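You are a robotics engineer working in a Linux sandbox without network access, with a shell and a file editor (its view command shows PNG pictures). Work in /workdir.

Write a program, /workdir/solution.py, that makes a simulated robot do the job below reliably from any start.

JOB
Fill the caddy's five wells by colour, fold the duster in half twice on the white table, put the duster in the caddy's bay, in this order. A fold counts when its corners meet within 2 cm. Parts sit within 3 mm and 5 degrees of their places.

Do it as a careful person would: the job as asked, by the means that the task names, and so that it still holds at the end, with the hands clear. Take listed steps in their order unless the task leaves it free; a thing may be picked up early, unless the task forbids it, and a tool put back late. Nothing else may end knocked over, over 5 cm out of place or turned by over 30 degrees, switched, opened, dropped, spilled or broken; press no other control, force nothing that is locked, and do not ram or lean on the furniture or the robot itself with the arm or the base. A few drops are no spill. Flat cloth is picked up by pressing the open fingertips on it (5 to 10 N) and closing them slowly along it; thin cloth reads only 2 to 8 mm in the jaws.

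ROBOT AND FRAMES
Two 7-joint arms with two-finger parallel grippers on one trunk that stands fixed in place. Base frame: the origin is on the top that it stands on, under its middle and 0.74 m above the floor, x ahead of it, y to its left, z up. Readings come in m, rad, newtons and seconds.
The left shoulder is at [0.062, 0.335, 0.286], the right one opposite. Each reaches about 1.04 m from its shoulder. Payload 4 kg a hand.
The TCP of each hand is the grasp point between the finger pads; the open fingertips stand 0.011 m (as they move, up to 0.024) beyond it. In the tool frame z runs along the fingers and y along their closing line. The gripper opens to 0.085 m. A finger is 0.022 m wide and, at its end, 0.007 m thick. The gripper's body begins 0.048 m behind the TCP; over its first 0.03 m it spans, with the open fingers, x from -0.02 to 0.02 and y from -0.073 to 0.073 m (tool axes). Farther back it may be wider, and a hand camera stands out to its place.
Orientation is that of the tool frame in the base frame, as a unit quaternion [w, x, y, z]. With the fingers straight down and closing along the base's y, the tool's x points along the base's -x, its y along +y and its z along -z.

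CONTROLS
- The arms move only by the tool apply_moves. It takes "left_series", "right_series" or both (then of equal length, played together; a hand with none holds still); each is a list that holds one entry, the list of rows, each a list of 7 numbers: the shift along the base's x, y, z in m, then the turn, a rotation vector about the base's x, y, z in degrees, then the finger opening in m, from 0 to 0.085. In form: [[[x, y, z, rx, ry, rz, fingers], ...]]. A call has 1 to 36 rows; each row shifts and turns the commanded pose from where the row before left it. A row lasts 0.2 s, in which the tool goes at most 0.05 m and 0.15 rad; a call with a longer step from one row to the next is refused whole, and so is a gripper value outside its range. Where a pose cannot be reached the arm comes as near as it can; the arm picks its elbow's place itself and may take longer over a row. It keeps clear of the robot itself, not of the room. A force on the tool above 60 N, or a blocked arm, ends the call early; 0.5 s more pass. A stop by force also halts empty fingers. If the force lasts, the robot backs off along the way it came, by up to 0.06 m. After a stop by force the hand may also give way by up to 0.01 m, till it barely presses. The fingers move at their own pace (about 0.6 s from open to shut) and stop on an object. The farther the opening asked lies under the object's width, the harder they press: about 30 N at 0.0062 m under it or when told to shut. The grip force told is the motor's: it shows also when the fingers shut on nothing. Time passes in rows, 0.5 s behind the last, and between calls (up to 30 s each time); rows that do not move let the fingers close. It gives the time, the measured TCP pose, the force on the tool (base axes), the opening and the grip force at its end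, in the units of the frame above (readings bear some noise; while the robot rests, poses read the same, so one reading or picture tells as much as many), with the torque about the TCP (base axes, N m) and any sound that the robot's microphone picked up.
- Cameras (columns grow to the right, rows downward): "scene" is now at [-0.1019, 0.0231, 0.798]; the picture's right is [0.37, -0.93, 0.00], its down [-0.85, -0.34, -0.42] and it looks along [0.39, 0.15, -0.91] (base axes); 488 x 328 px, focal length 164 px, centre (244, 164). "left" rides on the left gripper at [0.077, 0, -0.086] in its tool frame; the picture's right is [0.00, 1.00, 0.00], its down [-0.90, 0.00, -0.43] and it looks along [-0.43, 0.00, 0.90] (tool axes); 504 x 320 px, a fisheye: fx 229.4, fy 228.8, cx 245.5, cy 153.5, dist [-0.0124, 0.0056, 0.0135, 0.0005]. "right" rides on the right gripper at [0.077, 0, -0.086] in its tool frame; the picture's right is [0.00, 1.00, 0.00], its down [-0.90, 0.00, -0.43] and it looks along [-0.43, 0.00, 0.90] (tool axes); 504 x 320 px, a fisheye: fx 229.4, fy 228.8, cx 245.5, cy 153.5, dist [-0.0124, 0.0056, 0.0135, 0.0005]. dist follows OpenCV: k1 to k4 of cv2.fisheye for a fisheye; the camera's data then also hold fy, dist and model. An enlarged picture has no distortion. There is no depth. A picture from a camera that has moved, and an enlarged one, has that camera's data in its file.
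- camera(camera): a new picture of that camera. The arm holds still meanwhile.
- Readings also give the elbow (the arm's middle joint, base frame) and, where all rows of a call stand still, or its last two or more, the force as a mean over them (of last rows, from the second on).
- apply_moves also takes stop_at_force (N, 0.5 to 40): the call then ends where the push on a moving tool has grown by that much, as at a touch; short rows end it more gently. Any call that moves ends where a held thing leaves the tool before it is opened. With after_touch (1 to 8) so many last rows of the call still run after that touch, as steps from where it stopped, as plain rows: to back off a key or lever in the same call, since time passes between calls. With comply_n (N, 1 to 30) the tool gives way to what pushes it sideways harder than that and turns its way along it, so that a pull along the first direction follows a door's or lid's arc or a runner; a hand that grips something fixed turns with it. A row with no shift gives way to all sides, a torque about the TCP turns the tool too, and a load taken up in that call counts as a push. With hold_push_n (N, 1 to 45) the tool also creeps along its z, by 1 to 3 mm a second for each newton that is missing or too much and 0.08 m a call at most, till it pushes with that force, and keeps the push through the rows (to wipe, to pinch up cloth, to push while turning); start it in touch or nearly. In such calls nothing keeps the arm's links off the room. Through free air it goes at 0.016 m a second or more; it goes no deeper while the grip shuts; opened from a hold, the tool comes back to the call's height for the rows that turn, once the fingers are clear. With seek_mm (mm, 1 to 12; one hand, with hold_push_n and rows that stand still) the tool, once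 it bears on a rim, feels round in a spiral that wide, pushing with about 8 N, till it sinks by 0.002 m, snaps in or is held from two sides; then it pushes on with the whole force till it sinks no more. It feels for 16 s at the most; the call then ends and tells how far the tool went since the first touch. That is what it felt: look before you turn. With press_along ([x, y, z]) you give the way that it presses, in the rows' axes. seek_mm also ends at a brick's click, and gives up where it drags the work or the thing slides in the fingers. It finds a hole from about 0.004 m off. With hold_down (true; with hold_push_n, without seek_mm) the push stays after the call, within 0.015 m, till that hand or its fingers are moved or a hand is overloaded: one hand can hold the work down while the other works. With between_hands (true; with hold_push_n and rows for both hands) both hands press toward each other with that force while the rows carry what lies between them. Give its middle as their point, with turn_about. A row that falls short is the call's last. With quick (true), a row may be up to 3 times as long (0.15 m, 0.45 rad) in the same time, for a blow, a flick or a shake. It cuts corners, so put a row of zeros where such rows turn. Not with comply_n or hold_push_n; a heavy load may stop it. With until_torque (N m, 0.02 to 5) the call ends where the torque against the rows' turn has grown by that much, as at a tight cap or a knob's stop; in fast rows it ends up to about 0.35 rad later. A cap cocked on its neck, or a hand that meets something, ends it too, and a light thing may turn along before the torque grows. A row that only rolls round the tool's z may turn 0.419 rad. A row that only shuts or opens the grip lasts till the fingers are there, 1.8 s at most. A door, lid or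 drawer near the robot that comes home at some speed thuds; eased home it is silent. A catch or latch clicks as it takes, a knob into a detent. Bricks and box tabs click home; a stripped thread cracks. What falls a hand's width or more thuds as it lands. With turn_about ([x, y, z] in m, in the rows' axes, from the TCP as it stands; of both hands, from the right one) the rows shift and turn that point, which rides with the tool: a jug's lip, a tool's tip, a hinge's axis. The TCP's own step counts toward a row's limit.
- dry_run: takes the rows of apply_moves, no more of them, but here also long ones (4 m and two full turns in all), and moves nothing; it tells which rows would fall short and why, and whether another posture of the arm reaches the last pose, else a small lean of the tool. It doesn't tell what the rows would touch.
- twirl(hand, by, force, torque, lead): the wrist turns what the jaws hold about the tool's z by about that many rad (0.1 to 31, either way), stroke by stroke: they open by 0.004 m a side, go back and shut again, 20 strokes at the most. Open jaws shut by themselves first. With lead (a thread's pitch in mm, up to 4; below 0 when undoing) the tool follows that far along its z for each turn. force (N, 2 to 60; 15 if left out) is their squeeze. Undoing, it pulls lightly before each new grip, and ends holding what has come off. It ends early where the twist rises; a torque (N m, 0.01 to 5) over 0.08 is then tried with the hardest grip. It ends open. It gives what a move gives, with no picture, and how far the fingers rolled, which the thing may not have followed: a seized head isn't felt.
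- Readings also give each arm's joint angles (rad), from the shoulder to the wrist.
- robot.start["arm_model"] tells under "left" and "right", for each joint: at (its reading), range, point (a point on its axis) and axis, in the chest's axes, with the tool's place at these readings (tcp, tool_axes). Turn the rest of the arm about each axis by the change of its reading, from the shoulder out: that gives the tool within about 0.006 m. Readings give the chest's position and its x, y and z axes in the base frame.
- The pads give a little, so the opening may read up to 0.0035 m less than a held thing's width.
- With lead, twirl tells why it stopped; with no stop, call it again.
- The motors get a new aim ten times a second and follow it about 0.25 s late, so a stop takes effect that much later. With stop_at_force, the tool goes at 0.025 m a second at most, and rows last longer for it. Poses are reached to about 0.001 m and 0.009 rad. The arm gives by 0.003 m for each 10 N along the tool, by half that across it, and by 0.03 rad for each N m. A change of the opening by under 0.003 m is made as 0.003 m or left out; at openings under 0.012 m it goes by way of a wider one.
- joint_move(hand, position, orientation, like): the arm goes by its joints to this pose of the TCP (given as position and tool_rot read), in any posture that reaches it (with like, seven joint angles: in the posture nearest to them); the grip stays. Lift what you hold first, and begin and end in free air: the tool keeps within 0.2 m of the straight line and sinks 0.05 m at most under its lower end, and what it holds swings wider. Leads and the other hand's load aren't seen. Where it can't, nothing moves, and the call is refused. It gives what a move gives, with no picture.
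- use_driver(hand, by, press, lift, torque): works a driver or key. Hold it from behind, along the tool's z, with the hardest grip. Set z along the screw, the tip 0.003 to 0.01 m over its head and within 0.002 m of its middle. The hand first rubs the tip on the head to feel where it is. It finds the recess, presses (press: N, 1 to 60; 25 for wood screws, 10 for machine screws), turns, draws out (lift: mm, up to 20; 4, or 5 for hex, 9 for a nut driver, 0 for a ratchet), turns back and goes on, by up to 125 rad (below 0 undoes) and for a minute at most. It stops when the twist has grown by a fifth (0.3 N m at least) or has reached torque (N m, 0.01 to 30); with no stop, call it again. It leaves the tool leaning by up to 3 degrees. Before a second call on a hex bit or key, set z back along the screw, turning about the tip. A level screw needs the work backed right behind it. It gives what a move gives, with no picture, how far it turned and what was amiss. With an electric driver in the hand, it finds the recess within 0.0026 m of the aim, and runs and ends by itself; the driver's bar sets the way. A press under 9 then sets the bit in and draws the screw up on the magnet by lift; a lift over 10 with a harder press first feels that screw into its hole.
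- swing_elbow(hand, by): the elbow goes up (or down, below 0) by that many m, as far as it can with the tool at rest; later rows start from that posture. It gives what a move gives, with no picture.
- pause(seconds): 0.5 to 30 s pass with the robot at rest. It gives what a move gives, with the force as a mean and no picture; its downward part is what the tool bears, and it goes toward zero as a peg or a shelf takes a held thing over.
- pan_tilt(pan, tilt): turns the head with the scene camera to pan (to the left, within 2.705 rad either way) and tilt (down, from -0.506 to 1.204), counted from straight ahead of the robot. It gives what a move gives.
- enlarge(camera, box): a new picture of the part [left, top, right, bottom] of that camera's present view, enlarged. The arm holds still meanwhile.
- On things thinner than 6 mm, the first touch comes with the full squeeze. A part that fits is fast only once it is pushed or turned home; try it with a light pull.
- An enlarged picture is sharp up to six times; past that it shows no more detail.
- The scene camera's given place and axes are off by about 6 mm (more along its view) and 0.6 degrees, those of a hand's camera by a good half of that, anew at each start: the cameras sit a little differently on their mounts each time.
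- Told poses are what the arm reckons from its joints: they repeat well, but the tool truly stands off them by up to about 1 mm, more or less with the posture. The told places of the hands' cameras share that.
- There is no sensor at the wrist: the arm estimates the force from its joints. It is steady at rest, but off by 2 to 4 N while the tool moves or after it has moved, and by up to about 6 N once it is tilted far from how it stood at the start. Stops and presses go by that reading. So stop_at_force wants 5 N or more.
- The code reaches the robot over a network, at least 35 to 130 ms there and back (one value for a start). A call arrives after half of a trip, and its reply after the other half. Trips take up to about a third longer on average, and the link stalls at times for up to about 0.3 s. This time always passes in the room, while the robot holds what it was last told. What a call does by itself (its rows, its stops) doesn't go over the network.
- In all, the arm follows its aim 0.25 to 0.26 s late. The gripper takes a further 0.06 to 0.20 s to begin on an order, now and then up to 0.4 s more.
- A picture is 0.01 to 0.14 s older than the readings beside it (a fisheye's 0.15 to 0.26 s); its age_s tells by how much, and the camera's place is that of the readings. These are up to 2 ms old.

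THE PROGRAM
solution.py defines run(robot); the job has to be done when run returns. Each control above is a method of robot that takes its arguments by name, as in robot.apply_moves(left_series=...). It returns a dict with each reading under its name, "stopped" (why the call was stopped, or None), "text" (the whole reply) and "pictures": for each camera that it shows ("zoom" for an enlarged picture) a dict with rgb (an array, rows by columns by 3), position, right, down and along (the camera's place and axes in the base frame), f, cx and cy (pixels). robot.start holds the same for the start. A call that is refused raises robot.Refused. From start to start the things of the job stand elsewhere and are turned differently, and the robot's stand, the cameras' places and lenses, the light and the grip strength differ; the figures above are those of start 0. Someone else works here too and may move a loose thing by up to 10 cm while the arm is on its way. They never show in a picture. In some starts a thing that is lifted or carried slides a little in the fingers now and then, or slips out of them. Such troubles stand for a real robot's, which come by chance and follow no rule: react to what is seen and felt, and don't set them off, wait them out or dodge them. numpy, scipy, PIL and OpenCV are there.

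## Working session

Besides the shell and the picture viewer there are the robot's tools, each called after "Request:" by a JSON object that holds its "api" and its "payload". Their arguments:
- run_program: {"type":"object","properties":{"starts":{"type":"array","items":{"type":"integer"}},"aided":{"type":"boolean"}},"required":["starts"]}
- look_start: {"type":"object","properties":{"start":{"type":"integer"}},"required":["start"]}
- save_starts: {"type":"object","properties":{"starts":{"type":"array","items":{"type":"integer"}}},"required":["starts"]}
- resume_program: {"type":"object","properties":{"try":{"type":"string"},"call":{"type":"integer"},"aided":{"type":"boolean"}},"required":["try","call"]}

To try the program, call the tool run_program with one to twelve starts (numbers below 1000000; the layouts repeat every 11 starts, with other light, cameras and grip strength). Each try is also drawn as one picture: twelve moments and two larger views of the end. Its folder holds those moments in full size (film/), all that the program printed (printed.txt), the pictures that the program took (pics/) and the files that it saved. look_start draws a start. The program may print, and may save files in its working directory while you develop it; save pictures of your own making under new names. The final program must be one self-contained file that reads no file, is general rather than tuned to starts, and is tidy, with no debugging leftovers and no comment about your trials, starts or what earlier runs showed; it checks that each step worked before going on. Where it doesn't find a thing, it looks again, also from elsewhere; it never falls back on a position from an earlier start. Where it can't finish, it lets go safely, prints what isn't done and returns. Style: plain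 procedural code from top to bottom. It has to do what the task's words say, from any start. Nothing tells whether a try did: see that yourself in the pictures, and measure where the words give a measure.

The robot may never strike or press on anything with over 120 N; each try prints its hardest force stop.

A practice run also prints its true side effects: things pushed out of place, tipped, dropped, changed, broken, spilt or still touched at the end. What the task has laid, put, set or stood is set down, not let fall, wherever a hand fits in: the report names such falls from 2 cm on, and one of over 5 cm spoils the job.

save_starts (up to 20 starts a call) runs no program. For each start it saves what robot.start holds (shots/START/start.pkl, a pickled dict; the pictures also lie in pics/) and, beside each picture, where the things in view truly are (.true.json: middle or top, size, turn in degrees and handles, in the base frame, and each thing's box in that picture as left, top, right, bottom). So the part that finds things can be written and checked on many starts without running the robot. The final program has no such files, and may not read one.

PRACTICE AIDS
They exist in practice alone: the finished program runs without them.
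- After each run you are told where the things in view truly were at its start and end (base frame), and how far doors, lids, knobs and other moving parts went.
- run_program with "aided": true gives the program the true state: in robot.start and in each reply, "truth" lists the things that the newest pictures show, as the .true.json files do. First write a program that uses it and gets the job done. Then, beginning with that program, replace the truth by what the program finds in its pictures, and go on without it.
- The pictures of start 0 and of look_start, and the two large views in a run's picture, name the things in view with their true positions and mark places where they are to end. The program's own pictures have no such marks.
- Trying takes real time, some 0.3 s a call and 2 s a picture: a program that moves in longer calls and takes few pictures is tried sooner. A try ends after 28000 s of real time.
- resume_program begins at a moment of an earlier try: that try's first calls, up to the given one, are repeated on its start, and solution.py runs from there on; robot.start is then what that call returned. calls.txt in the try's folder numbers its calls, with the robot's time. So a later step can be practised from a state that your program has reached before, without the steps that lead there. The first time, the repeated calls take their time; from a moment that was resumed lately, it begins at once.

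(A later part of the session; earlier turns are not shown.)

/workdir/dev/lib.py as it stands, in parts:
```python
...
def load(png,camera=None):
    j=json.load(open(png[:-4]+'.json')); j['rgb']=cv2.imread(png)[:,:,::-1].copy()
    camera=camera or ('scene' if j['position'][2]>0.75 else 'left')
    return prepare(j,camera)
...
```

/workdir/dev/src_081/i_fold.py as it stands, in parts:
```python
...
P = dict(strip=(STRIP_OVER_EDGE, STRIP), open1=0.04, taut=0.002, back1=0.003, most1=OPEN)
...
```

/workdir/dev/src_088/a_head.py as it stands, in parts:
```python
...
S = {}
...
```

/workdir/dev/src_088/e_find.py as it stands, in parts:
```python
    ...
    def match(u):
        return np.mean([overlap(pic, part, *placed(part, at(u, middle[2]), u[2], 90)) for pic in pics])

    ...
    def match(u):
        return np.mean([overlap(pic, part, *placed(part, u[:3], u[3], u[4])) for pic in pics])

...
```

```bash
cd /workdir; cat dev/q6.py; cat dev/e3.py; grep -n "trace\|dump\|peek\|glance" src/c_see.py src/d_table.py src/e_find.py
```

```text
exec(open('/workdir/dev/fake.py').read())
def creases_of(seen,tips):
    m=[{"spot":(a+b)/2,"inward":left_of(unit(b-a))} for a,b in zip(tips,np.roll(tips,-1,axis=0))]
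    return sorted(zip(m,m[2:]),key=lambda pair: abs(pair[0]["inward"][0]))
def map_duster(*a): return {'level':0.005}
def layer_gap(*a): return 0.02
for d in sys.argv[1:]:
    state(d); print(d,S['edge'],S['wall'],bay_frame()[0])
    way=toward(S['edges'][0][1]); t0=time.time()
    sheet=rect(S['edges'][0][0]+0.335*way,way,SIDE,SIDE)
    for t in sheet:
        for h in HANDS: S['aim'][h]=parked(h)
        print(' iron',t,iron(None,[{'tip':t,'inward':unit(sheet.mean(0)-t)}]))
    for h in HANDS: S['aim'][h]=parked(h)
    plan=plan_first_fold(None,[{'tip':t} for t in sheet]); print(' fold1',plan and len(plan['stops']),round(time.time()-t0,1)); t0=time.time()
    if not plan: continue
    for s in plan['stops']: print({h[0]:np.r_[p[:3]*1000,p[3:6]].round().astype(int).tolist() for h,p in s.items()})
    pinch(plan['grips'],None,7) if 0 else None
    for h in HANDS: S['aim'][h]=changed(plan['stops'][-1][h],z=0.1)
    park(*HANDS)
    mid=np.mean([p[:2] for p in plan['stops'][-1].values()],axis=0)
    strip=rect(mid+0.01*plan['way'],plan['way'],SIDE,SIDE/2)
    strip=slide_strip(None, strip); print(' slide',strip is not None,round(time.time()-t0,1)); t0=time.time()
    if strip is None: continue
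    park(*HANDS)
    plan=plan_second_fold(strip); print(' fold2',plan['hand'],[p.round(3).tolist() for p in over_the_fold(plan,strip)[::4]],round(time.time()-t0,1)); t0=time.time()
    back,closed=(take_by_faces(None,plan) and second_fold(strip,plan)); park(*HANDS)
    pack=rect(strip.mean(0),back,SIDE/2,SIDE/2)
    print('closed',closed,pack[closed-2])
    for closed in (0,1):
        for h in HANDS: S['aim'][h]=parked(h)
        tips=slide_pack(None, np.roll(pack,-closed,axis=0)); print(' slide',tips is not None,round(time.time()-t0,1)); t0=time.time()
        if tips is None: continue
        for _ in range(3):
            park(*HANDS)
            if not plan_carry(tips): tips=slide_pack(None,tips); print(' again',tips.round(3).tolist(),round(room_round(tips),3),round(time.time()-t0,1))
        plan=plan_carry(tips); print(plan['reach'][-1],plan['lift'][-1]); park(*HANDS)
        print("take",take_by_faces(None,plan)); w=carry_to_bay(tips,plan); print(w,round(time.time()-t0,1))
    if w is not None:
        mid,ax=bay_frame(); c=rect(mid+SIDE/4*ax[0],ax[0],SIDE/2,SIDE/2); corner_gap({"level":0.012},corner_of(c,np.argmax(c@w))); print(press_down(corner_of(c,np.argmax(c@w))))
exec(open('/workdir/dev/fake.py').read())
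def resume(f):
    S.clear(); S.update(pickle.load(open('/workdir/runs/'+f,'rb')))
def seen_of(d,k):
    pic,t=loadpk('/workdir/runs/%s/s%02d.pk'%(d,k)); return map_duster(pic,MAP[duster_patch(pic,MAP,0.002)],0.002)
src/d_table.py:68:    trace("leaflet", rough, scores.max(), stand, clear)
src/d_table.py:102:    trace("table", S["edge"], wall)
src/d_table.py:115:        trace("side", side, exact)
src/d_table.py:118:        trace("mount", S["mount"]["scene"], open_edge(pic, inland, 0.36, 0.6, band))
src/d_table.py:126:    trace("edges", S["edges"])
src/e_find.py:57:    trace("refind", best)
src/e_find.py:209:            trace("survey", pic["camera"], part["colour"], score, foot, axis)
src/e_find.py:269:    trace("fallen", colour, matches[0], u, score)
src/e_find.py:290:                trace("landmark", camera, colour, score, foot)
src/e_find.py:297:            trace("mount", camera, S["mount"][camera])
```

```bash
cd /workdir; cat > dev/j4.py <<'E'
import pickle,glob,re,numpy as np,sys,os
np.set_printoptions(precision=2,suppress=True,linewidth=200)
for d in sorted(glob.glob('/workdir/runs/08[3-8]_start*')):
    if not os.path.exists(d+'/log.txt'): continue
    L=open(d+'/log.txt').read().split('\n')
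    for i,l in enumerate(L):
        if '] second ' in l:
            hand=l.split()[3]
            try:
                n=int(re.match(r'\[(\d+)',L[i+1])[1]); S=pickle.load(open(d+'/at%d.pkl'%n,'rb'))
                j=max(k for k in range(i) if 'seen' in L[k] and 'TRUE' in L[k]); P=pickle.load(open(d+'/at%d.pkl'%int(re.match(r'\[(\d+)',L[j])[1]),'rb'))
            except Exception as e: continue
            spot=np.array([float(x) for x in re.findall(r'\[ *(-?[\d.]+) +(-?[\d.]+) *\]',l)[0]])
            bad=any('short' in x for x in L[i:i+5])
            print(d[-11:],hand,l.split(hand)[1][:48],'sh',S['shoulder'][hand][:2].round(3),'parked j3 %.2f'%P['now'][hand+'_joint angles'][2],np.array(S['now'][hand+'_joint angles']),'BAD' if bad else '')
E
timeout 100 python3 dev/j4.py
```

```text
084_start55 right  [ 0.368 -0.507] [-0.0028 -1.    ] 55 0 55 sh [ 0.06 -0.33] parked j3 0.03 [-0.01  0.21  0.15  2.15 -0.04  0.79  0.16] 
084_start58 right  [ 0.3681 -0.5061] [-0.0078 -1.    ] 55 0 55 sh [ 0.06 -0.33] parked j3 -0.17 [-0.13  0.21 -0.03  2.14  0.01  0.79  0.11] 
084_start59 right  [ 0.3843 -0.4573] [ 0.0238 -0.9997] 55 0 55 sh [ 0.06 -0.33] parked j3 0.16 [ 0.33  0.24  0.34  2.12 -0.11  0.8   0.11] 
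084_start60 right  [ 0.3761 -0.507 ] [ 0.0006 -1.    ] 55 0 55 sh [ 0.06 -0.33] parked j3 -0.10 [-0.06  0.23  0.06  2.13 -0.01  0.78  0.12] 
084_start62 right  [ 0.3754 -0.5071] [-0.0118 -0.9999] 55 0 55 sh [ 0.06 -0.33] parked j3 -0.10 [-0.06  0.23  0.05  2.11 -0.01  0.8   0.1 ] 
084_start63 left  [0.4266 0.459 ] [0.0003 1.    ] 55 0 55 sh [0.06 0.33] parked j3 0.48 [ 0.58  0.37  0.72  2.   -0.31  0.89  0.3 ] 
084_start64 right  [ 0.3928 -0.407 ] [-0.0019 -1.    ] 55 0 55 sh [ 0.06 -0.33] parked j3 0.16 [ 0.44  0.26  0.3   2.08 -0.1   0.81 -0.09] 
085_start71 right  [ 0.3705 -0.506 ] [-0.0019 -1.    ] 55 0 55 sh [ 0.06 -0.33] parked j3 0.03 [ 0.06  0.21  0.2   2.15 -0.06  0.78  0.2 ] 
085_start71 right  [ 0.383 -0.506] [-0.0002 -1.    ] 55 0 55 sh [ 0.06 -0.33] parked j3 -0.09 [-0.05  0.24  0.08  2.11 -0.02  0.79  0.12] 
085_start72 right  [ 0.3786 -0.5072] [ 0.0147 -0.9999] 55 0 55 sh [ 0.06 -0.33] parked j3 -0.02 [-0.04  0.23  0.09  2.12 -0.03  0.79  0.15] 
085_start74 left  [0.4143 0.4571] [0.0079 1.    ] 55 0 55 sh [0.06 0.33] parked j3 0.24 [ 0.4   0.3   0.45  2.04 -0.18  0.84  0.15] 
085_start74 left  [0.4147 0.457 ] [0.0026 1.    ] 55 0 55 sh [0.06 0.33] parked j3 0.23 [ 0.4   0.31  0.45  2.03 -0.18  0.84  0.15] 
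085_start75 right  [ 0.3776 -0.4061] [-0.0078 -1.    ] 55 0 55 sh [ 0.06 -0.33] parked j3 0.17 [ 0.47  0.25  0.34  2.11 -0.11  0.81 -0.08] 
085_start75 right  [ 0.3804 -0.406 ] [-0.0001 -1.    ] 55 0 55 sh [ 0.06 -0.33] parked j3 0.30 [ 0.66  0.26  0.55  2.12 -0.18  0.81 -0.  ] 
085_start75 right  [ 0.3827 -0.4061] [ 0.0123 -0.9999] 55 0 55 sh [ 0.06 -0.33] parked j3 0.38 [ 0.8   0.28  0.73  2.1  -0.24  0.85  0.07] 
085_start77 right  [ 0.3791 -0.5061] [-0.0052 -1.    ] 55 0 55 sh [ 0.06 -0.33] parked j3 0.03 [ 0.08  0.23  0.23  2.12 -0.07  0.79  0.14] 
085_start77 right  [ 0.3773 -0.506 ] [ 0.0041 -1.    ] 55 0 55 sh [ 0.06 -0.33] parked j3 0.20 [ 0.25  0.23  0.42  2.14 -0.13  0.79  0.27] 
085_start77 right  [ 0.3703 -0.5062] [-0.0177 -0.9998] 55 0 55 sh [ 0.06 -0.33] parked j3 0.24 [ 0.31  0.22  0.51  2.15 -0.14  0.81  0.24] 
085_start78 right  [ 0.3926 -0.5061] [ 0.0047 -1.    ] 55 0 55 sh [ 0.06 -0.33] parked j3 0.26 [ 0.24  0.25  0.43  2.09 -0.15  0.82  0.29] 
085_start78 right  [ 0.3732 -0.506 ] [ 0.0012 -1.    ] 55 0 55 sh [ 0.06 -0.33] parked j3 0.11 [ 0.11  0.22  0.27  2.14 -0.08  0.79  0.2 ] 
085_start79 left  [0.4089 0.457 ] [-0.0018  1.    ] 55 -15 55 sh [0.06 0.33] parked j3 0.07 [ 0.55  0.15  0.56  2.31 -0.17  0.45  0.13] 
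085_start80 right  [ 0.3757 -0.5041] [-0.0048 -1.    ] 55 0 55 sh [ 0.06 -0.33] parked j3 0.26 [ 0.31  0.24  0.5   2.14 -0.16  0.8   0.29] 
085_start85 left  [0.4139 0.4581] [-0.0087  1.    ] 55 0 55 sh [0.06 0.33] parked j3 0.08 [ 0.22  0.3   0.22  2.02 -0.09  0.83  0.02] 
88_start101 left  [0.4115 0.4551] [-0.0126  0.9999] 55 -15 55 sh [0.06 0.33] parked j3 0.12 [ 0.56  0.15  0.57  2.29 -0.17  0.46  0.12] 
088_start88 right  [ 0.3247 -0.507 ] [-0.0006 -1.    ] 55 0 55 sh [ 0.06 -0.33] parked j3 0.48 [ 0.28  0.12  0.47  2.28 -0.08  0.76  0.23] 
088_start89 right  [ 0.375  -0.5081] [-0.0136 -0.9999] 55 0 55 sh [ 0.06 -0.33] parked j3 0.66 [ 2.18 -0.35  2.14  2.15  0.4   0.84 -0.29] BAD
088_start90 left  [0.4082 0.457 ] [0.0009 1.    ] 55 -15 55 sh [0.06 0.33] parked j3 0.13 [ 0.58  0.13  0.59  2.31 -0.17  0.46  0.15] 
088_start91 right  [ 0.3291 -0.506 ] [ 0.001 -1.   ] 55 0 55 sh [ 0.06 -0.33] parked j3 0.66 [ 1.96 -0.25  1.96  2.28  0.34  0.79 -0.22] BAD
088_start91 right  [ 0.3313 -0.5061] [ 0.0094 -1.    ] 55 0 55 sh [ 0.06 -0.33] parked j3 0.43 [ 0.38  0.14  0.56  2.27 -0.09  0.75  0.27] 
088_start93 right  [ 0.3323 -0.5072] [-0.0178 -0.9998] 55 0 55 sh [ 0.06 -0.33] parked j3 0.67 [ 1.96 -0.25  1.97  2.27  0.33  0.81 -0.25] BAD
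088_start93 right  [ 0.3304 -0.5071] [-0.0127 -0.9999] 55 0 55 sh [ 0.06 -0.33] parked j3 0.60 [ 2.02 -0.23  2.06  2.27  0.29  0.78 -0.17] BAD
088_start94 right  [ 0.3252 -0.5041] [-0.0054 -1.    ] 55 0 55 sh [ 0.06 -0.33] parked j3 0.62 [ 1.98 -0.23  2.03  2.29  0.3   0.77 -0.18] BAD
088_start95 right  [ 0.3304 -0.507 ] [ 0.0039 -1.    ] 55 0 55 sh [ 0.06 -0.33] parked j3 0.26 [ 0.29  0.13  0.48  2.27 -0.09  0.75  0.27] 
088_start96 left  [0.4148 0.4551] [0.0081 1.    ] 55 0 55 sh [0.06 0.33] parked j3 0.05 [ 0.18  0.29  0.17  2.02 -0.06  0.83  0.04] 
```

```bash
cd /workdir; grep -h "NOTE\|STOP\|REFUSED\|hard to park\|elbow" runs/088*/log.txt | sed 's/^\[[0-9]* [0-9]*s\] //' | sed 's/[0-9.]\{3,\}/N/g; s/row [0-9]*/row/g' | cut -c1-130 | sort | uniq -c | sort -rn | head -20; grep -h "DRY" runs/088*/log.txt | wc -l; for d in runs/088*; do echo $d $(grep -c DRY $d/log.txt) $(grep -c NOTE $d/log.txt) $(grep -c "\] round" $d/log.txt); done; sed -n '1,400p' runs/088_start92/log.txt | grep -n "plan\|DRY\|fallen\|slipped" | head -30 | cut -c1-260
```

```text
     73 elbow right [ N -N  N] [N, -N, N]
     69 elbow left [N N N] [N, N, N]
     25 NOTE ['right hand out of reach, approached as far as the arm can: row (row: joint 1 at its end (1 is at the shoulder); short by N 
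     14 NOTE ['right hand out of reach, approached as far as the arm can: row (row: joint 4 at its end (1 is at the shoulder); short by N 
     12 STOP apply_moves stopped in row (left hand): the held thing left the tool; the commanded pose is now the measured one
     10 NOTE ['right hand out of reach, approached as far as the arm can: row (row: joint 1, 6 at its end (1 is at the shoulder); short by
      9 elbow right [ N -N  N ] [N, -N, N]
      9 NOTE ['right hand out of reach, approached as far as the arm can: row (row: joint 4, 7 at its end (1 is at the shoulder); short by
      9 NOTE ['left hand out of reach, approached as far as the arm can: row (row: joint 4 at its end (1 is at the shoulder); short by N m
      8 elbow right [ N -N   N] [N, -N, N]
      8 elbow left [N N N ] [N, N, N]
      8 STOP apply_moves stopped in row (right hand): the held thing left the tool; the commanded pose is now the measured one
      7 NOTE ['left hand out of reach, approached as far as the arm can: row (row: joint 4, 7 at its end (1 is at the shoulder); short by 
      6 elbow left [N N  N] [N, N, N]
      6 elbow left [N  N N] [N, N, N]
      4 elbow right [ N  -N  N] [N, -N, N]
      3 hard to park right [   N   -N    N -N      -N      -N        N  ]
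      3 elbow right [ N  -N   N] [N, -N, N]
      3 elbow left [N N N] [-N, N, N]
      2 hard to park right [ N -N  N   N -N  N  N  ]
66
runs/088_start101 0 0 17
runs/088_start88 0 1 17
runs/088_start89 0 8 35
runs/088_start90 0 0 39
runs/088_start91 0 11 37
runs/088_start92 36 0 0
runs/088_start93 3 27 37
runs/088_start94 12 21 39
runs/088_start95 0 1 14
runs/088_start96 0 0 13
runs/088_start97 15 9 36
runs/088_start98 0 0 33
32:[56 68s] plan purple well left
41:[71 94s] slipped purple [ 0.3268  0.4682  0.1414 57.512  17.9821 -0.5     0.    ]
47:[84 108s] fallen purple ([np.float64(0.3469968549634113), np.float64(0.4668391015890102), np.float64(0.0125), np.float64(265.31035171729656), 90], np.float64(0.5724425601959229)) [  0.3496   0.4803   0.0313 445.007  103.3596] 0.9442
48:[84 108s] plan purple stand left
57:[104 140s] plan purple well left
63:[119 152s] fallen purple ([np.float64(0.3731923312351735), np.float64(0.0024214815646483694), np.float64(0.0125), np.float64(269.85427758688115), 90], np.float64(0.9671760487556458)) [np.float64(0.3731923312351735), np.float64(0.0024214815646483694), np.flo
64:[119 152s] plan purple stand left
72:[138 183s] plan purple well left
83:[164 220s] plan purple well left
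92:[179 237s] slipped purple [ 0.1942  0.3052  0.1744  5.9442 18.2009  0.1395  0.    ]
98:[192 250s] fallen purple ([np.float64(0.1420575648637135), np.float64(0.2736877078511877), np.float64(0.0125), np.float64(199.5849059963214), 90], np.float64(0.9801333236694336)) [np.float64(0.1420575648637135), np.float64(0.2736877078511877), np.float64(0.
99:[192 250s] plan purple lay right
100:[195 255s] DRY right hand would fall short: row 30 (row 30: the arm would meet the robot's body; short by 0.013 m and 0.017 rad; no clear posture reaches the last pose from here)
101:[196 255s] DRY right hand would fall short: row 30 (row 30: the arm would meet the robot's body; short by 0.009 m and 0.017 rad; no clear posture reaches the last pose from here; it does with the tool turned by [0.4
102:[206 267s] fallen purple ([np.float64(0.14196789325273704), np.float64(0.2735406789545651), np.float64(0.0125), np.float64(199.6152639275402), 90], np.float64(0.9788034844398499)) [np.float64(0.14196789325273704), np.float64(0.2735406789545651), np.float64
103:[206 267s] plan purple lay right
104:[209 270s] DRY right hand would fall short: row 30 (row 30: the arm would meet the robot's body; short by 0.013 m and 0.017 rad; no clear posture reaches the last pose from here)
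105:[210 270s] DRY right hand would fall short: row 30 (row 30: the arm would meet the robot's body; short by 0.009 m and 0.017 rad; no clear posture reaches the last pose from here; it does with the tool turned by [0.4
106:[220 282s] fallen purple ([np.float64(0.141918285311085), np.float64(0.2737625310658192), np.float64(0.0125), np.float64(199.6445250849055), 90], np.float64(0.9875399160385132)) [np.float64(0.141918285311085), np.float64(0.2737625310658192), np.float64(0.0
107:[220 282s] plan purple lay right
108:[223 285s] DRY right hand would fall short: row 30 (row 30: the arm would meet the robot's body; short by 0.013 m and 0.017 rad; no clear posture reaches the last pose from here)
109:[224 285s] DRY right hand would fall short: row 30 (row 30: the arm would meet the robot's body; short by 0.01 m and 0.017 rad; no clear posture reaches the last pose from here; it does with the tool turned by [0.41
110:[234 296s] fallen purple ([np.float64(0.14224365871646258), np.float64(0.2734291548472709), np.float64(0.0125), np.float64(199.61578681688738), 90], np.float64(0.9765826153755188)) [np.float64(0.14224365871646258), np.float64(0.2734291548472709), np.float6
111:[234 296s] plan purple lay right
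112:[237 301s] DRY right hand would fall short: row 30 (row 30: the arm would meet the robot's body; short by 0.013 m and 0.017 rad; no clear posture reaches the last pose from here)
113:[238 301s] DRY right hand would fall short: row 30 (row 30: the arm would meet the robot's body; short by 0.009 m and 0.017 rad; no clear posture reaches the last pose from here; it does with the tool turned by [0.4
114:[248 313s] fallen purple ([np.float64(0.1422107449618258), np.float64(0.27372633303843763), np.float64(0.0125), np.float64(199.58159983742783), 90], np.float64(0.9794887590408325)) [np.float64(0.1422107449618258), np.float64(0.27372633303843763), np.float6
115:[248 313s] plan purple lay right
116:[251 316s] DRY right hand would fall short: row 30 (row 30: the arm would meet the robot's body; short by 0.013 m and 0.017 rad; no clear posture reaches the last pose from here)
117:[252 316s] DRY right hand would fall short: row 30 (row 30: the arm would meet the robot's body; short by 0.009 m and 0.017 rad; no clear posture reaches the last pose from here; it does with the tool turned by [0.4
```

```bash
cd /workdir; cat src/c_see.py src/d_table.py
```

```text
# ---------------------------------------------------------------- cameras and colours

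HUES = {"purple": 262, "yellow": 49, "green": 130, "red": 0, "blue": 220, "orange": 25}
HUE_SPREAD = {"purple": 22, "yellow": 12, "green": 35, "red": 12, "blue": 18, "orange": 14}


def camera_pose(pic):
    """Place and axes (rows: right, down, along) of a picture's camera, with its mount's correction."""
    axes = np.array([pic["right"], pic["down"], pic["along"]], float)
    fix = S["mount"][pic["camera"]]
    return pic["position"] + fix[:3] @ axes, Rotation.from_rotvec(fix[3:]).as_matrix() @ axes


def bend(pic, theta):
    k = pic["dist"]
    t2 = theta * theta
    return theta * (1 + t2 * (k[0] + t2 * (k[1] + t2 * (k[2] + t2 * k[3]))))


def project(pic, points):
    """Pixels (column, row) of points given in the base frame."""
    place, axes = pic["pose"]
    c = (np.asarray(points, float) - place) @ axes.T
    if pic.get("model") == "fisheye":
        r = np.hypot(c[..., 0], c[..., 1]) + 1e-12
        scale = bend(pic, np.minimum(np.arctan2(r, c[..., 2]), 1.5)) / r
    else:
        scale = 1 / np.maximum(c[..., 2], 1e-6)
    return c[..., :2] * scale[..., None] * [pic["f"], pic.get("fy", pic["f"])] + pic["middle"]


def rays(pic, pixels):
    """Unit directions in the base frame of the lines of sight through pixels."""
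    m = (np.asarray(pixels, float) - pic["middle"]) / [pic["f"], pic.get("fy", pic["f"])]
    r = np.linalg.norm(m, axis=-1) + 1e-12
    theta = np.arctan(r)
    if pic.get("model") == "fisheye":
        theta = r.copy()
        for _ in range(6):
            theta = theta * r / bend(pic, theta)
    d = np.concatenate([m * (np.sin(theta) / r)[..., None], np.cos(theta)[..., None]], axis=-1)
    return d @ pic["pose"][1]


def on_level(pic, pixels, z):
    """Where the lines of sight through pixels meet the level z."""
    d, place = rays(pic, pixels), pic["pose"][0]
    return place + d * ((z - place[2]) / np.minimum(d[..., 2], -1e-3))[..., None]


def sample(image, pixels, outside=0.0):
    return ndimage.map_coordinates(image, [pixels[..., 1], pixels[..., 0]], order=1, cval=outside)


def prepare(pic, camera):
    """Adds to a picture its corrected pose and its white-balanced hue, saturation and value."""
    pic = dict(pic, camera=camera, middle=np.array([pic["cx"], pic["cy"]]) - 0.5)
    pic["pose"] = camera_pose(pic)
    rgb = cv2.GaussianBlur(pic["rgb"].astype(np.float32), (0, 0), 0.6) + 1
    top = rgb.max(2)
    pale = 1 - rgb.min(2) / top < 0.25
    if camera not in S["white"] and pale.sum() > 500:
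        white = np.median(rgb[pale & (top >= np.percentile(top[pale], 60))], axis=0)
        S["white"][camera] = white / white.mean()
    pic["balanced"] = (rgb / S["white"].get(camera, 1.0) / 255).astype(np.float32)
    pic["hsv"] = cv2.cvtColor(pic["balanced"], cv2.COLOR_RGB2HSV)
    return pic


def glaring(pic):
    """The pixels that may show the duster overexposed: their red is cut off, so that they look too yellow."""
    h, s, _ = np.moveaxis(pic["hsv"], 2, 0)
    return (pic["rgb"][..., 0] > 240) & (s > 0.5) & (h > 30) & (h < (56 if "yellow" in S["filled"] else 46))


def colour_map(pic, colour):
    """How much each pixel is of the colour, from 0 to 1."""
    if colour not in pic:
        h, s, v = np.moveaxis(pic["hsv"], 2, 0)
        if colour == "orange":
            h = np.where(glaring(pic), 30, h)
        near = np.clip(2.5 * (1.2 - np.abs(wrap(h - HUES[colour])) / HUE_SPREAD[colour]), 0, 1)
        pale = {"orange": 0.42, "yellow": 0.3, "green": 0.1}.get(colour, 0.17)
        dark = 0.14 if colour == "yellow" else 0.06
        pic[colour] = near * np.clip((s - pale) / 0.17, 0, 1) * np.clip((v - dark) / 0.06, 0, 1)
    return pic[colour]


def look(camera, points=None):
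    """A new picture; with points, an enlarged one of the part of the view that holds them."""
    if points is None:
        return prepare(S["robot"].camera(camera=camera)["pictures"][camera], camera)
    lens = S["lens"][camera]
    place, axes = camera_pose(lens)
    if camera != "scene":
        turn = measured_axes(camera) @ lens["tool"].T
        place, axes = S["now"][camera + "_position"] + turn @ (place - lens["tcp"]), axes @ turn.T
    pixels = project(dict(lens, pose=(place, axes)), np.reshape(points, (-1, 3)))
    size = np.array(lens["rgb"].shape[1::-1])
    low, high = np.clip(pixels.min(0), 0, size - 40), np.clip(pixels.max(0), 40, size)
    middle, half = (low + high) / 2, np.maximum(high - low, 40) / 2
    box = np.concatenate([np.maximum(middle - half, 0), np.minimum(middle + half, size)])
    reply = S["robot"].enlarge(camera=camera, box=[int(round(edge)) for edge in box])
    return prepare(reply["pictures"]["zoom"], camera)


def around(xy, reach, low=0.0, high=0.0):
    """Points on the rims of an upright cylinder."""
    ring = np.asarray(xy)[:2] + reach * toward(np.arange(0, 360, 15)).T
    return np.array([at(p, z) for z in (low, high) for p in ring])


def from_above(pic, image, places, z=0.0, outside=0.0):
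    """What image shows at places (an array of x, y) on the level z."""
    points = np.concatenate([places, np.full(places.shape[:-1] + (1,), z)], axis=-1)
    return sample(image, project(pic, points), outside)


def square(middle, reach, cell):
    steps = np.arange(-reach, reach + cell / 2, cell)
    return np.dstack(np.meshgrid(middle[0] + steps, middle[1] + steps, indexing="ij"))


def climb(score, start, steps):
    """The parameters near start at which score is highest."""
    start, steps = np.asarray(start, float), np.asarray(steps, float)
    simplex = np.vstack([np.zeros(len(start)), np.eye(len(start))])
    best = optimize.minimize(lambda u: -score(start + u * steps), simplex[0], method="Nelder-Mead",
                             options={"initial_simplex": simplex, "xatol": 0.02, "fatol": 1e-3})
    return start + best.x * steps, -best.fun


def calibrate(camera, sightings):
    """Corrects a camera's mount from sightings (picture, pixel, key, z, place or None)."""
    keys = sorted({key for _, _, key, _, place in sightings if place is None})
    first = [next(on_level(p, pixel, z)[:2] for p, pixel, k, z, _ in sightings if k == key) for key in keys]
    prior = np.array([0.006] * 3 + [0.01] * 3) * (1.0 if camera == "scene" else 0.6)

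    def misses(u):
        S["mount"][camera] = u[:6]
        out = [u[:6] / prior]
        for pic, pixel, key, z, place in sightings:
            pic["pose"] = camera_pose(pic)
            place = u[6:].reshape(-1, 2)[keys.index(key)] if place is None else place
            out.append((on_level(pic, pixel, z)[:2] - place) / 0.0007)
        return np.concatenate(out)

    start = np.concatenate([S["mount"][camera]] + first)
    best = optimize.least_squares(misses, start, loss="soft_l1" if keys else "cauchy", f_scale=3.0, x_scale=0.001).x
    misses(best)
    return dict(zip(keys, best[6:].reshape(-1, 2)))


def view(hand, target, away, slant, turns):
    """Brings the hand's camera to look at target, slant off the vertical, from the first turn that fits."""
    outward = heading(np.asarray(target[:2]) - S["shoulder"][hand][:2])
    for turn in turns:
        pose = make_pose((0, 0), 0, outward + turn, slant - 18.0)
        eye = target + away * at(toward(pose[3]) * np.sin(np.radians(slant)), np.cos(np.radians(slant)))
        pose[:3] = eye - axes_of(pose) @ [0.077, 0, -0.086]
        pose = wound(hand, pose)
        if fits(hand, pose, obstacles(), gap=0.02):
            park(other(hand))
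            if travel(hand, pose):
                rest()
                return True
    return False


# ---------------------------------------------------------------- the table and what stands on it

LEAFLET = (0.42, 0.134, 0.265)  # the length of its sloping face, how far back the top edge is, and how high


def obstacles(but=None, duster=True):
    """What the tools have to keep clear of, as rows (x, y, radius, height)."""
    rows = [S["tall"], S["heap"]] if duster else [S["tall"]]
    if S["wells"]:
        rows.append(bay_walls())
    for part in PARTS:
        colour = part["colour"]
        if colour in S["wells"]:
            top = WELL_FLOOR + part["height"] if colour in S["filled"] else WELL_TOP
            rows.append([[*S["wells"][colour], part["radius"] + 0.005, top]])
        if colour in S["loose"] and colour != but:
            foot, axis = S["loose"][colour]
            top = part["height"] if axis[2] > 0.7 else 2 * part["radius"]
            rows.append([[*(foot + axis * part["height"] * t)[:2], part["radius"], top] for t in (0, 0.5, 1)])
    return np.vstack(rows)


def robot_feet():
    """Where the post and the arms stand on the table, as rows (x, y, radius)."""
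    return np.array([[0.01, 0, 0.05]] + [[*shoulder[:2], 0.05] for shoulder in S["shoulder"].values()])


def note_heap(pic):
    """Notes where the duster lies, as a thing to keep clear of."""
    cells = MAP[::2, ::2]
    seen = from_above(pic, colour_map(pic, "orange"), cells, 0.025) > 0.5
    places = cells[seen & (cells[..., 0] > -0.1) & (cells[..., 0] < 0.55) & (np.abs(cells[..., 1]) < 0.45)]
    S["heap"] = np.column_stack([places, np.full(len(places), 0.012), np.full(len(places), 0.075)])


def on_leaflet(stands, spots):
    """Points of the leaflet's face for its stands (x, y, heading); spots are (across, up), 0 to 1 on the face."""
    stands = np.atleast_2d(stands)
    front = toward(stands[:, 2]).T[:, None]
    across, up = spots[:, :1] - 0.5, spots[:, 1:]
    flat = stands[:, None, :2] + front * LEAFLET[1] * (0.5 - up) + front[..., ::-1] * [-1, 1] * LEAFLET[0] * across
    return np.concatenate([flat, np.broadcast_to(LEAFLET[2] * up, flat.shape[:2] + (1,))], axis=2)


def find_leaflet(pic, value):
    """Where the leaflet stands (x, y, the heading of its face), by its print and then by its outline."""
    paper = ndimage.grey_closing(value, 9)
    plain = ndimage.minimum_filter(pic["hsv"][..., 1], 9) < 0.13
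    printed = (paper - value > 0.1 * paper) & (paper > 0.78) & plain & (ndimage.maximum_filter(colour_map(pic, "orange"), 7) < 0.3)
    dense = np.clip(ndimage.uniform_filter(printed.astype(float), 11) / 0.15, 0, 1)
    inside = np.array(list(itertools.product(np.linspace(0.06, 0.94, 7), np.linspace(0.1, 0.9, 4))))
    rim = np.array([spot for t in np.linspace(0.04, 0.96, 16) for spot in ((t, 0), (t, 1), (0, t), (1, t))])
    outward = ((rim == 1) * 1.0 - (rim == 0)) / [LEAFLET[0], LEAFLET[2]]

    def shown(image, stands, spots):
        return sample(image, project(pic, on_leaflet(stands, spots)))

    def edges(stand):
        steps = [shown(value, stand, rim + outward * d) for d in (-0.004, 0.004)]
        return np.sqrt(np.minimum(np.abs(steps[0] - steps[1]), 0.25)).mean()

    stands = np.array([(x, y, turn + 180 * (x > 0.2)) for x in np.arange(-0.25, 0.56, 0.02)
                       for y in np.arange(-0.7, 0.71, 0.03) for turn in range(-56, 57, 8)])
    scores = shown(dense, stands, inside).mean(1) - shown(dense, stands, (rim + 0.04 * outward)[::5]).mean(1)
    rough = stands[np.argmax(scores)]
    near = rough + list(itertools.product(np.arange(-0.03, 0.031, 0.006), np.arange(-0.04, 0.041, 0.008), range(-8, 9, 2)))
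    stand, clear = climb(edges, max(near, key=edges), [0.003, 0.004, 1])
    trace("leaflet", rough, scores.max(), stand, clear)
    return stand if scores.max() > 0.35 else None


def open_edge(pic, inland, nearest, farthest, band):
    """Where, in the middle of the band, the table ends when coming from the heading inland, between those distances."""
    steps, way = np.arange(nearest, farthest, 0.001), toward(inland)
    places = -steps[:, None, None] * way + np.linspace(*band, 25)[:, None] * np.abs(left_of(way))
    value = np.log(from_above(pic, pic["hsv"][..., 2] * (1 - pic["hsv"][..., 1]), places, outside=np.nan) + 0.05)
    fall = np.clip(np.nan_to_num(value[:-12] - value[12:]), -0.5, 0.5).mean(1)
    return places[np.argmax(ndimage.gaussian_filter1d(fall, 3)) + 6].mean(0)


def survey_table(pic):
    """Finds the table's far edge, a wall behind it if there is one, and the standing leaflet."""
    pic["pose"] = camera_pose(pic)
    note_heap(pic)
    places = np.dstack(np.meshgrid(np.arange(0.1, 0.85, 0.0025), np.arange(-0.25, 0.25, 0.0025), indexing="ij"))
    x = places[..., 0]
    saturation, value = (from_above(pic, pic["hsv"][..., k], places) for k in (1, 2))
    white = np.median(value[(x < 0.35) & (saturation < 0.15)])
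    duster = (from_above(pic, colour_map(pic, "orange"), places) > 0.3) & (x < 0.4)
    top = ((saturation < 0.15) & (value > 0.7 * white) | duster).mean(1)
    S["edge"] = x[np.argmax((top < 0.4) & (x[:, 0] > 0.3)), 0] - 0.005

    board = ndimage.grey_closing(value, 9)
    wall = (board - value > 0.13 * board)[(x > S["edge"] + 0.1) & (value > 0)].mean() > 0.03
    rows = [[S["edge"] + 0.015, y, 0.015, 1.0] for y in np.arange(-0.9, 0.9, 0.02)] if wall else []
    S["wall"], S["leaflet"] = wall, find_leaflet(pic, pic["hsv"][..., 2] / white)
    if S["leaflet"] is not None:
        spots = np.array(list(itertools.product(np.linspace(0, 1, 22), np.linspace(-0.04, 1, 14))))
        spots = np.vstack([spots, [(t, up) for t in np.linspace(0, 1, 22) for up in (1.2, 1.4)]])
        rows += [[x, y, 0.006, min(z + 0.02, 0.275)] for x, y, z in on_leaflet(S["leaflet"], spots)[0]]
    S["tall"] = np.reshape(rows, (-1, 4))
    trace("table", S["edge"], wall)


def find_open_edges(pic, sightings):
    """Notes the table's open edges, each as a place and the heading inland: one to hang cloth over, the near hand's and the far hand's.

    The far hand's camera measures its edge too, which adds to the sightings by which the head's camera is corrected.
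    """
    hand, inland, band = other(S["near"]), 90 if S["near"] == "left" else -90, (0.27, S["edge"] - 0.02)
    pic["pose"] = camera_pose(pic)
    side = open_edge(pic, inland, 0.36, 0.6, band)
    if view(hand, at(side + 0.02 * toward(inland), 0), 0.38, 10, (0, 30, -30, 60, -60)):
        exact = open_edge(look(hand), inland, abs(side[1]) - 0.03, abs(side[1]) + 0.03, band)
        trace("side", side, exact)
        calibrate("scene", sightings + [(pic, project(pic, at(side, 0)), "edge", 0.0, exact)] * 4)
        side = exact
        trace("mount", S["mount"]["scene"], open_edge(pic, inland, 0.36, 0.6, band))
    park(hand)
    survey_table(pic)
    side = (np.array([S["edge"] - 0.22, side[1]]), inland)
    if S["wall"]:
        S["edges"] = [side, (open_edge(pic, 0, 0.04, 0.25, np.sign(inland) * np.array([0.1, 0.26])), 0), side]
    else:
        S["edges"] = [(open_edge(pic, 180, S["edge"] - 0.04, S["edge"] + 0.04, (-0.3, 0.3)), 180)] * 2 + [side]
    trace("edges", S["edges"])


def beyond_edges(points):
    return np.max([(spot - points[..., :2]) @ toward(inland) for spot, inland in S["edges"]], axis=0)


def drop_risk(poses, load):
    """What a slip on this way would cost: falls from high up, near an edge or onto other things."""
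    xy = poses[:, :2]
    things = obstacles()
    things = np.vstack([things[things[:, 3] < 0.5, :3], robot_feet() + [0, 0, 0.075]])
    beside = (np.linalg.norm(xy[:, None] - things[:, :2], axis=2) - things[:, 2]).min(1)
    brink = 0 if S["wall"] else np.clip((xy[:, 0] - S["edge"] + 0.14) / 0.1, 0, 2) ** 2
    fall = poses[:, 2] - load
    return np.sum(fall * 25 + np.clip(1 - beside / 0.06, 0, 1) * 3 + brink * (2 + fall * 60))
```

```bash
cd /workdir; cat src/e_find.py
```

```text
# ---------------------------------------------------------------- finding the parts and their wells

# A part's shape is a stack of sections (top, lower radius, upper radius, paint), in mm. A label
# covers only one side of its section. grip is the height at which the part is taken.
PLAIN, LABEL, PAINTED = 0, 1, 2
PARTS = (
    dict(name="glue stick", colour="purple", radius=0.0125, height=0.092, grip=0.054,
         shape=((33, 12.2, 12.2, PAINTED), (54, 12.2, 12.2, LABEL), (62, 12.2, 12.2, PAINTED), (92, 12.5, 12.5, PLAIN))),
    dict(name="oil bottle", colour="yellow", radius=0.014, height=0.088, grip=0.047,
         shape=((25, 13.8, 13.8, PAINTED), (47, 13.8, 13.8, LABEL), (54, 14, 14, PAINTED), (59, 14, 10, PAINTED),
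                (69, 7, 7, PLAIN), (88, 2.7, 2.7, PLAIN))),
    dict(name="nozzle tube", colour="green", radius=0.011, height=0.062, grip=0.049,
         shape=((27, 10.4, 10.4, PAINTED), (44, 10.4, 10.4, LABEL), (47, 10.4, 10.4, PAINTED), (61.5, 11, 11, PAINTED))),
    dict(name="paste bottle", colour="red", radius=0.012, height=0.070, grip=0.047,
         shape=((25, 12, 12, PAINTED), (47, 12, 12, LABEL), (53, 12, 12, PAINTED), (56, 12, 10, PAINTED), (70, 9, 9, PLAIN))),
    dict(name="grease pot", colour="blue", radius=0.0185, height=0.050, grip=0.046,
         shape=((15, 17.8, 17.8, PAINTED), (31, 17.8, 17.8, LABEL), (49.5, 18.5, 18.5, PAINTED))),
)
WELL_TOP, WELL_FLOOR = 0.022, 0.004
BAY = np.array([0.206, 0.2])
CIRCLE = toward(np.arange(0, 360, 10)).T


def rim_likeness(pic, part, places):
    """For a square of places, how much the picture looks like the rim of the part's well round each."""
    bright = colour_map(pic, part["colour"]) * pic["hsv"][..., 2]
    bright = bright / (np.percentile(bright[bright > 0.03], 90) if (bright > 0.03).any() else 1.0)
    cell = places[1, 0, 0] - places[0, 0, 0]
    size = int(0.028 / cell)
    distance = np.hypot(*np.mgrid[-size:size + 1, -size:size + 1]) * cell
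    rings = [np.exp(-((distance - part["radius"] - 0.003 - off) / max(cell, 0.0008)) ** 2) for off in (0, -0.0032, 0.0032)]
    kernel = sum(weight * ring / ring.sum() for ring, weight in zip(rings, (1, -0.5, -0.5)))
    return cv2.filter2D(from_above(pic, bright, places, WELL_TOP), -1, kernel)


def find_well(pic, part, middle, reach):
    """Middle of the rim of the part's well near middle, and how clearly it shows."""
    for half, cell in ((reach, 0.001 if reach < 0.2 else 0.002), (0.003, 0.00025)):
        places = square(middle, half + 0.028, cell)
        near = np.abs(places - middle).max(2) <= half
        likeness = np.where(near, rim_likeness(pic, part, places), -1)
        middle = places.reshape(-1, 2)[np.argmax(likeness)]
    return middle, likeness.max()


def refind_wells(pic):
    """Finds the row of wells again, shifted and turned as a whole; tells whether it showed."""
    middle = np.mean(list(S["wells"].values()), axis=0)
    places = square(middle, 0.24, 0.002)
    maps = {part["colour"]: np.clip(rim_likeness(pic, part, places), 0, 0.4) for part in PARTS}
    best = (0.0, None)
    for turn in np.arange(-30, 30.1, 1.0):
        arms = {colour: turned(xy - middle, turn) for colour, xy in S["wells"].items()}
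        total = sum(ndimage.shift(maps[colour], -arm / 0.002, order=1) for colour, arm in arms.items())
        if total.max() > best[0]:
            best = total.max(), {colour: places.reshape(-1, 2)[np.argmax(total)] + arm for colour, arm in arms.items()}
    trace("refind", best)
    if best[0] > 0.5:
        S["wells"] = best[1]
    return best[0] > 0.5


def find_row(pic, middle, reach):
    """The five wells, if the picture shows them in a row."""
    found = {part["colour"]: find_well(pic, part, middle, reach) for part in PARTS}
    places = np.array([xy for xy, _ in found.values()])
    spread = np.linalg.svd(places - places.mean(0), compute_uv=False)
    if min(score for _, score in found.values()) > 0.12 and spread[0] < 0.2 and spread[1] < 0.012:
        return {colour: xy for colour, (xy, _) in found.items()}
    return None


def locate_caddy():
    """Finds the wells and picks the arm that works at them."""
    for places in ([None], [(0.15, 0.55), (0.35, 0.55), (0.0, 0.62), (0.25, 0.7)]):
        for place, hand in itertools.product(places, HANDS):
            s = np.array([1, 1 if hand == "left" else -1])
            if place is None or view(hand, at(place * s, 0), 0.48, 5, (0, 40, -40)):
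                wells = find_row(look(hand), np.array([0.17, 0.55]) * s, 0.32)
                if wells:
                    S["near"], S["wells"] = hand, wells
                    return
    raise Stuck("the caddy's wells were not found")


def calibrate_on_wells():
    """Looks at the wells from three sides, which gives their places and the hand camera's mount."""
    hand = S["near"]
    middle = at(np.mean(list(S["wells"].values()), axis=0), WELL_TOP)
    sightings = []
    for distance, slant, turns in ((0.3, 10, (-75, -55, -35)), (0.3, 10, (75, 55, 35)), (0.24, 40, (10, 30, -10))):
        if any(view(hand, middle, distance + farther, slant, turns) for farther in (0.0, 0.08, 0.16)):
            pic = look(hand, [around(xy, 0.035, 0, WELL_TOP) for xy in S["wells"].values()])
            for part in PARTS:
                xy, score = find_well(pic, part, S["wells"][part["colour"]], 0.13)
                if score > 0.25:
                    sightings.append((pic, project(pic, at(xy, WELL_TOP)), part["colour"], WELL_TOP, None))
    S["wells"].update(calibrate(hand, sightings))


def outlines(pic, part, foot, axis):
    """The part's sections as the picture would show them, (outline, paint), the farthest first."""
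    across = unit(np.cross(axis, [1, 0, 0] if abs(axis[0]) < 0.8 else [0, 1, 0]))
    rim = CIRCLE @ [across, np.cross(axis, across)]
    shape = np.array(part["shape"], float)
    tops = shape[:, 0] / 1000
    levels = np.column_stack([np.append(0.0005, tops[:-1]), tops])
    points = foot + levels[..., None, None] * axis + shape[:, 1:3, None, None] / 1000 * rim
    pixels = np.clip(project(pic, points), -2000, 2000).reshape(len(shape), -1, 2).astype(np.float32)
    eye = (pic["pose"][0] - foot) @ axis
    order = np.argsort(-np.abs(np.clip(eye, levels[:, 0], levels[:, 1]) - eye))
    return [(cv2.convexHull(pixels[k])[:, 0], int(shape[k, 3])) for k in order]


def overlap(pic, part, foot, axis):
    """How well the part, at foot and along axis, matches its colour in the picture (0 to 1)."""
    sections = outlines(pic, part, foot, axis)
    pixels = np.vstack([outline for outline, paint in sections if paint != PLAIN])
    margin = 3 + 0.12 * np.ptp(pixels, axis=0).max()
    low = np.clip(pixels.min(0) - margin, 0, None).astype(int)
    high = np.minimum(pixels.max(0) + margin, pic["rgb"].shape[1::-1]).astype(int)
    if (high - low).min() < 3:
        return 0.0
    fine = 6 if (high - low).max() < 50 else 3 if (high - low).max() < 150 else 1
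    model = np.zeros((*((high - low)[::-1] * fine), 3), np.uint8)
    for outline, paint in sections:
        corners = np.round(((outline - low + 0.5) * fine - 0.5) * 16).astype(np.int32)
        cv2.fillConvexPoly(model, corners, (255 * (paint == PAINTED), 255 * (paint == LABEL), 0), 8, 4)
    model = cv2.resize(model, tuple(int(n) for n in high - low), interpolation=cv2.INTER_AREA) / np.float32(255)
    seen = colour_map(pic, part["colour"])[low[1]:high[1], low[0]:high[0]]
    painted, allowed = model[..., 0], model[..., 0] + model[..., 1]
    wrong = np.maximum(painted - seen, 0).sum() + np.maximum(seen - allowed, 0).sum()
    right = np.minimum(painted, seen).sum()
    return right / (right + wrong + 1.0)


def middle_of(part):
    """Height of the middle of the part's coloured body."""
    return max(top for top, _, _, paint in part["shape"] if paint == PAINTED) / 2000


def placed(part, middle, turn=0.0, tilt=0.0):
    """Foot and axis of the part with its body's middle at middle, tilted toward the heading turn."""
    axis = at(toward(turn) * np.sin(np.radians(tilt)), np.cos(np.radians(tilt)))
    return np.asarray(middle) - axis * middle_of(part), axis


def upright(axis):
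    return axis[2] > 0.97


def bay_frame():
    """The bay's middle and its axes: along the row of wells, and away from it to the right."""
    first, last = S["wells"]["purple"], S["wells"]["blue"]
    along = unit(last - first)
    axes = np.array([along, [along[1], -along[0]]])
    return first + [0.088, 0.138] @ axes, axes


def bay_walls():
    middle, axes = bay_frame()
    steps = np.linspace(-1, 1, 27)
    spots = np.array([spot for t in steps for spot in ((t, -1), (t, 1), (-1, t), (1, t))]) * (BAY / 2 + 0.0025)
    return [[*xy, 0.003, WELL_TOP] for xy in middle + spots @ axes]


def ground(xy):
    """Height of what a part stands on at xy: the table or the floor of the caddy's bay."""
    middle, axes = bay_frame()
    return WELL_FLOOR if np.all(np.abs(axes @ (xy[:2] - middle)) < BAY / 2) else 0.0


def fit_lying(pics, part, middle):
    """The best match of the part lying flat at middle's height: (x, y, z, heading of its top) and the score."""
    def match(u):
        return np.mean([overlap(pic, part, *placed(part, at(u, middle[2]), u[2], 90)) for pic in pics])

    turn = max(range(0, 180, 15), key=lambda a: match([*middle[:2], a]))
    u, score = max((climb(match, [*middle[:2], a], [0.005, 0.005, 8]) for a in (turn, turn + 180)), key=lambda fit: fit[1])
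    return [*u[:2], middle[2], u[2]], score


def find_part(pic, part, middle, reach):
    """The best match of the part, standing or lying, near middle: (score, foot, axis)."""
    colour = part["colour"]
    seen = ndimage.binary_closing(colour_map(pic, colour) > 0.5, iterations=2)
    _, _, stats, centres = cv2.connectedComponentsWithStats(seen.astype(np.uint8))
    best = (0.0, None, None)
    for index in 1 + np.argsort(-stats[1:, cv2.CC_STAT_AREA])[:12]:
        xy = on_level(pic, centres[index], middle_of(part))[:2]
        full = max(cv2.contourArea(outline) for outline, _ in outlines(pic, part, at(xy, 0), UP))
        ruled_out = any(np.linalg.norm(xy - place) < 0.022 for place in [S["wells"][colour]] + S["ruled out"])
        if ruled_out or np.linalg.norm(xy - middle[:2]) > reach or not 0.15 < stats[index, cv2.CC_STAT_AREA] / (full + 1) < 5:
            continue
        level = ground(xy)
        xy, score = climb(lambda u: overlap(pic, part, at(u, level), UP), xy, [0.004, 0.004])
        best = max(best, (score, at(xy, level), UP), key=lambda match: match[0])
        if score < 0.8:
            u, score = fit_lying([pic], part, on_level(pic, centres[index], level + part["radius"]))
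            best = max(best, (score - 0.08, *placed(part, u[:3], u[3], 90)), key=lambda match: match[0])
    return best


def note_parts(pic, middle, reach, but=None):
    """Notes the loose parts that the picture shows."""
    for part in PARTS:
        if part["colour"] not in S["filled"] and part["colour"] != but:
            score, foot, axis = find_part(pic, part, middle, reach)
            trace("survey", pic["camera"], part["colour"], score, foot, axis)
            if score > (0.6 if part["colour"] in S["loose"] else 0.42):
                S["loose"][part["colour"]] = foot, axis


def survey(wanted):
    """Looks where the loose parts and the duster are, from more places until the wanted ones are found."""
    def found():
        return all(part["colour"] in S["loose"] or part["colour"] in S["filled"] for part in wanted)

    middle = np.array([0.22, 0.0])
    for aside in (False, True):
        if aside:
            park(*HANDS)
        pic = look("scene", [[x, y, 0] for x in (-0.04, 0.52) for y in (-0.36, 0.36)])
        note_heap(pic)
        note_parts(pic, middle, 0.4)
        if found():
            return
    places = [(0.13, 0.0), bay_frame()[0], (0.3, 0.25), (0.3, -0.25), (0.4, 0.0), (0.0, 0.15), (0.0, -0.15)]
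    for hand in (S["near"], other(S["near"])):
        for place in places:
            if view(hand, at(place, 0), 0.33, 25, (0, 40, -40, 80, -80, 120, -120)):
                note_parts(look(hand), np.array(place), 0.3)
                if found():
                    break
        park(hand)
        if found():
            return


def study_fallen(part):
    """Measures from two sides how a part lies that is not upright; tells whether that went well."""
    colour = part["colour"]
    foot, axis = S["loose"][colour]
    middle = foot + axis * middle_of(part)
    pics, sights = [], []
    for hand, turns in itertools.product((S["near"], other(S["near"])), ((-50, -80, -20, -110), (50, 80, 20, 110), (0, 130, -130))):
        if len(pics) < 2 and any(view(hand, middle, distance, 30, turns) for distance in (0.2, 0.3)):
            score, foot, axis = find_part(look(hand), part, middle, 0.15)
            if score > 0.25:
                middle = foot + axis * middle_of(part)
                pics.append(look(hand, around(middle, 0.06, 0, 0.06)))
                sights.append((pics[-1]["pose"][0], unit(middle - pics[-1]["pose"][0])))
    if len(pics) < 2:
        return False
    planes = [np.eye(3) - np.outer(way, way) for _, way in sights]
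    crossing = np.linalg.solve(sum(planes), sum(plane @ eye for plane, (eye, _) in zip(planes, sights)))

    def match(u):
        return np.mean([overlap(pic, part, *placed(part, u[:3], u[3], u[4])) for pic in pics])

    flat, score = fit_lying(pics, part, at(middle, ground(middle) + part["radius"]))
    matches = [([*flat, 90], score + 0.03)]
    if score < 0.88:
        for tilt in (5, 35, 65, 90):
            turn = max(range(0, 360, 20), key=lambda a: match([*crossing, a, tilt]))
            for start in ([*crossing, turn, tilt], [*crossing, turn + 180, 180 - max(tilt, 70)]):
                matches.append(climb(match, start, [0.005, 0.005, 0.005, 8, 8]))
    u, score = max(matches, key=lambda fit: fit[1])
    trace("fallen", colour, matches[0], u, score)
    S["loose"][colour] = placed(part, u[:3], u[3], u[4])
    return score > 0.55


def calibrate_on_parts():
    """Corrects the other two cameras by the standing parts, as the near hand's camera measures them; gives the head's sightings."""
    middle = at(np.mean([foot for foot, _ in S["loose"].values()], axis=0), 0)
    places = {}
    for camera in (S["near"], other(S["near"]), "scene"):
        if camera == "scene":
            park(*HANDS)
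        elif not any(view(camera, middle, distance, 15, (0, 30, -30, 60, -60)) for distance in (0.38, 0.3, 0.45)):
            continue
        sightings = []
        for part in PARTS:
            colour = part["colour"]
            if colour in S["loose"] and (camera == S["near"] or colour in places):
                foot = S["loose"][colour][0]
                pic = look(camera, around(foot, 0.06, 0, 0.07))
                score, foot, axis = find_part(pic, part, foot, 0.04)
                trace("landmark", camera, colour, score, foot)
                if score > 0.7 and upright(axis) and camera == S["near"]:
                    places[colour], S["loose"][colour] = foot[:2], (foot, axis)
                elif score > 0.7 and upright(axis):
                    sightings.append((pic, project(pic, foot + UP * middle_of(part)), colour, middle_of(part), places[colour]))
        if sightings:
            calibrate(camera, sightings)
            trace("mount", camera, S["mount"][camera])
    return sightings
```

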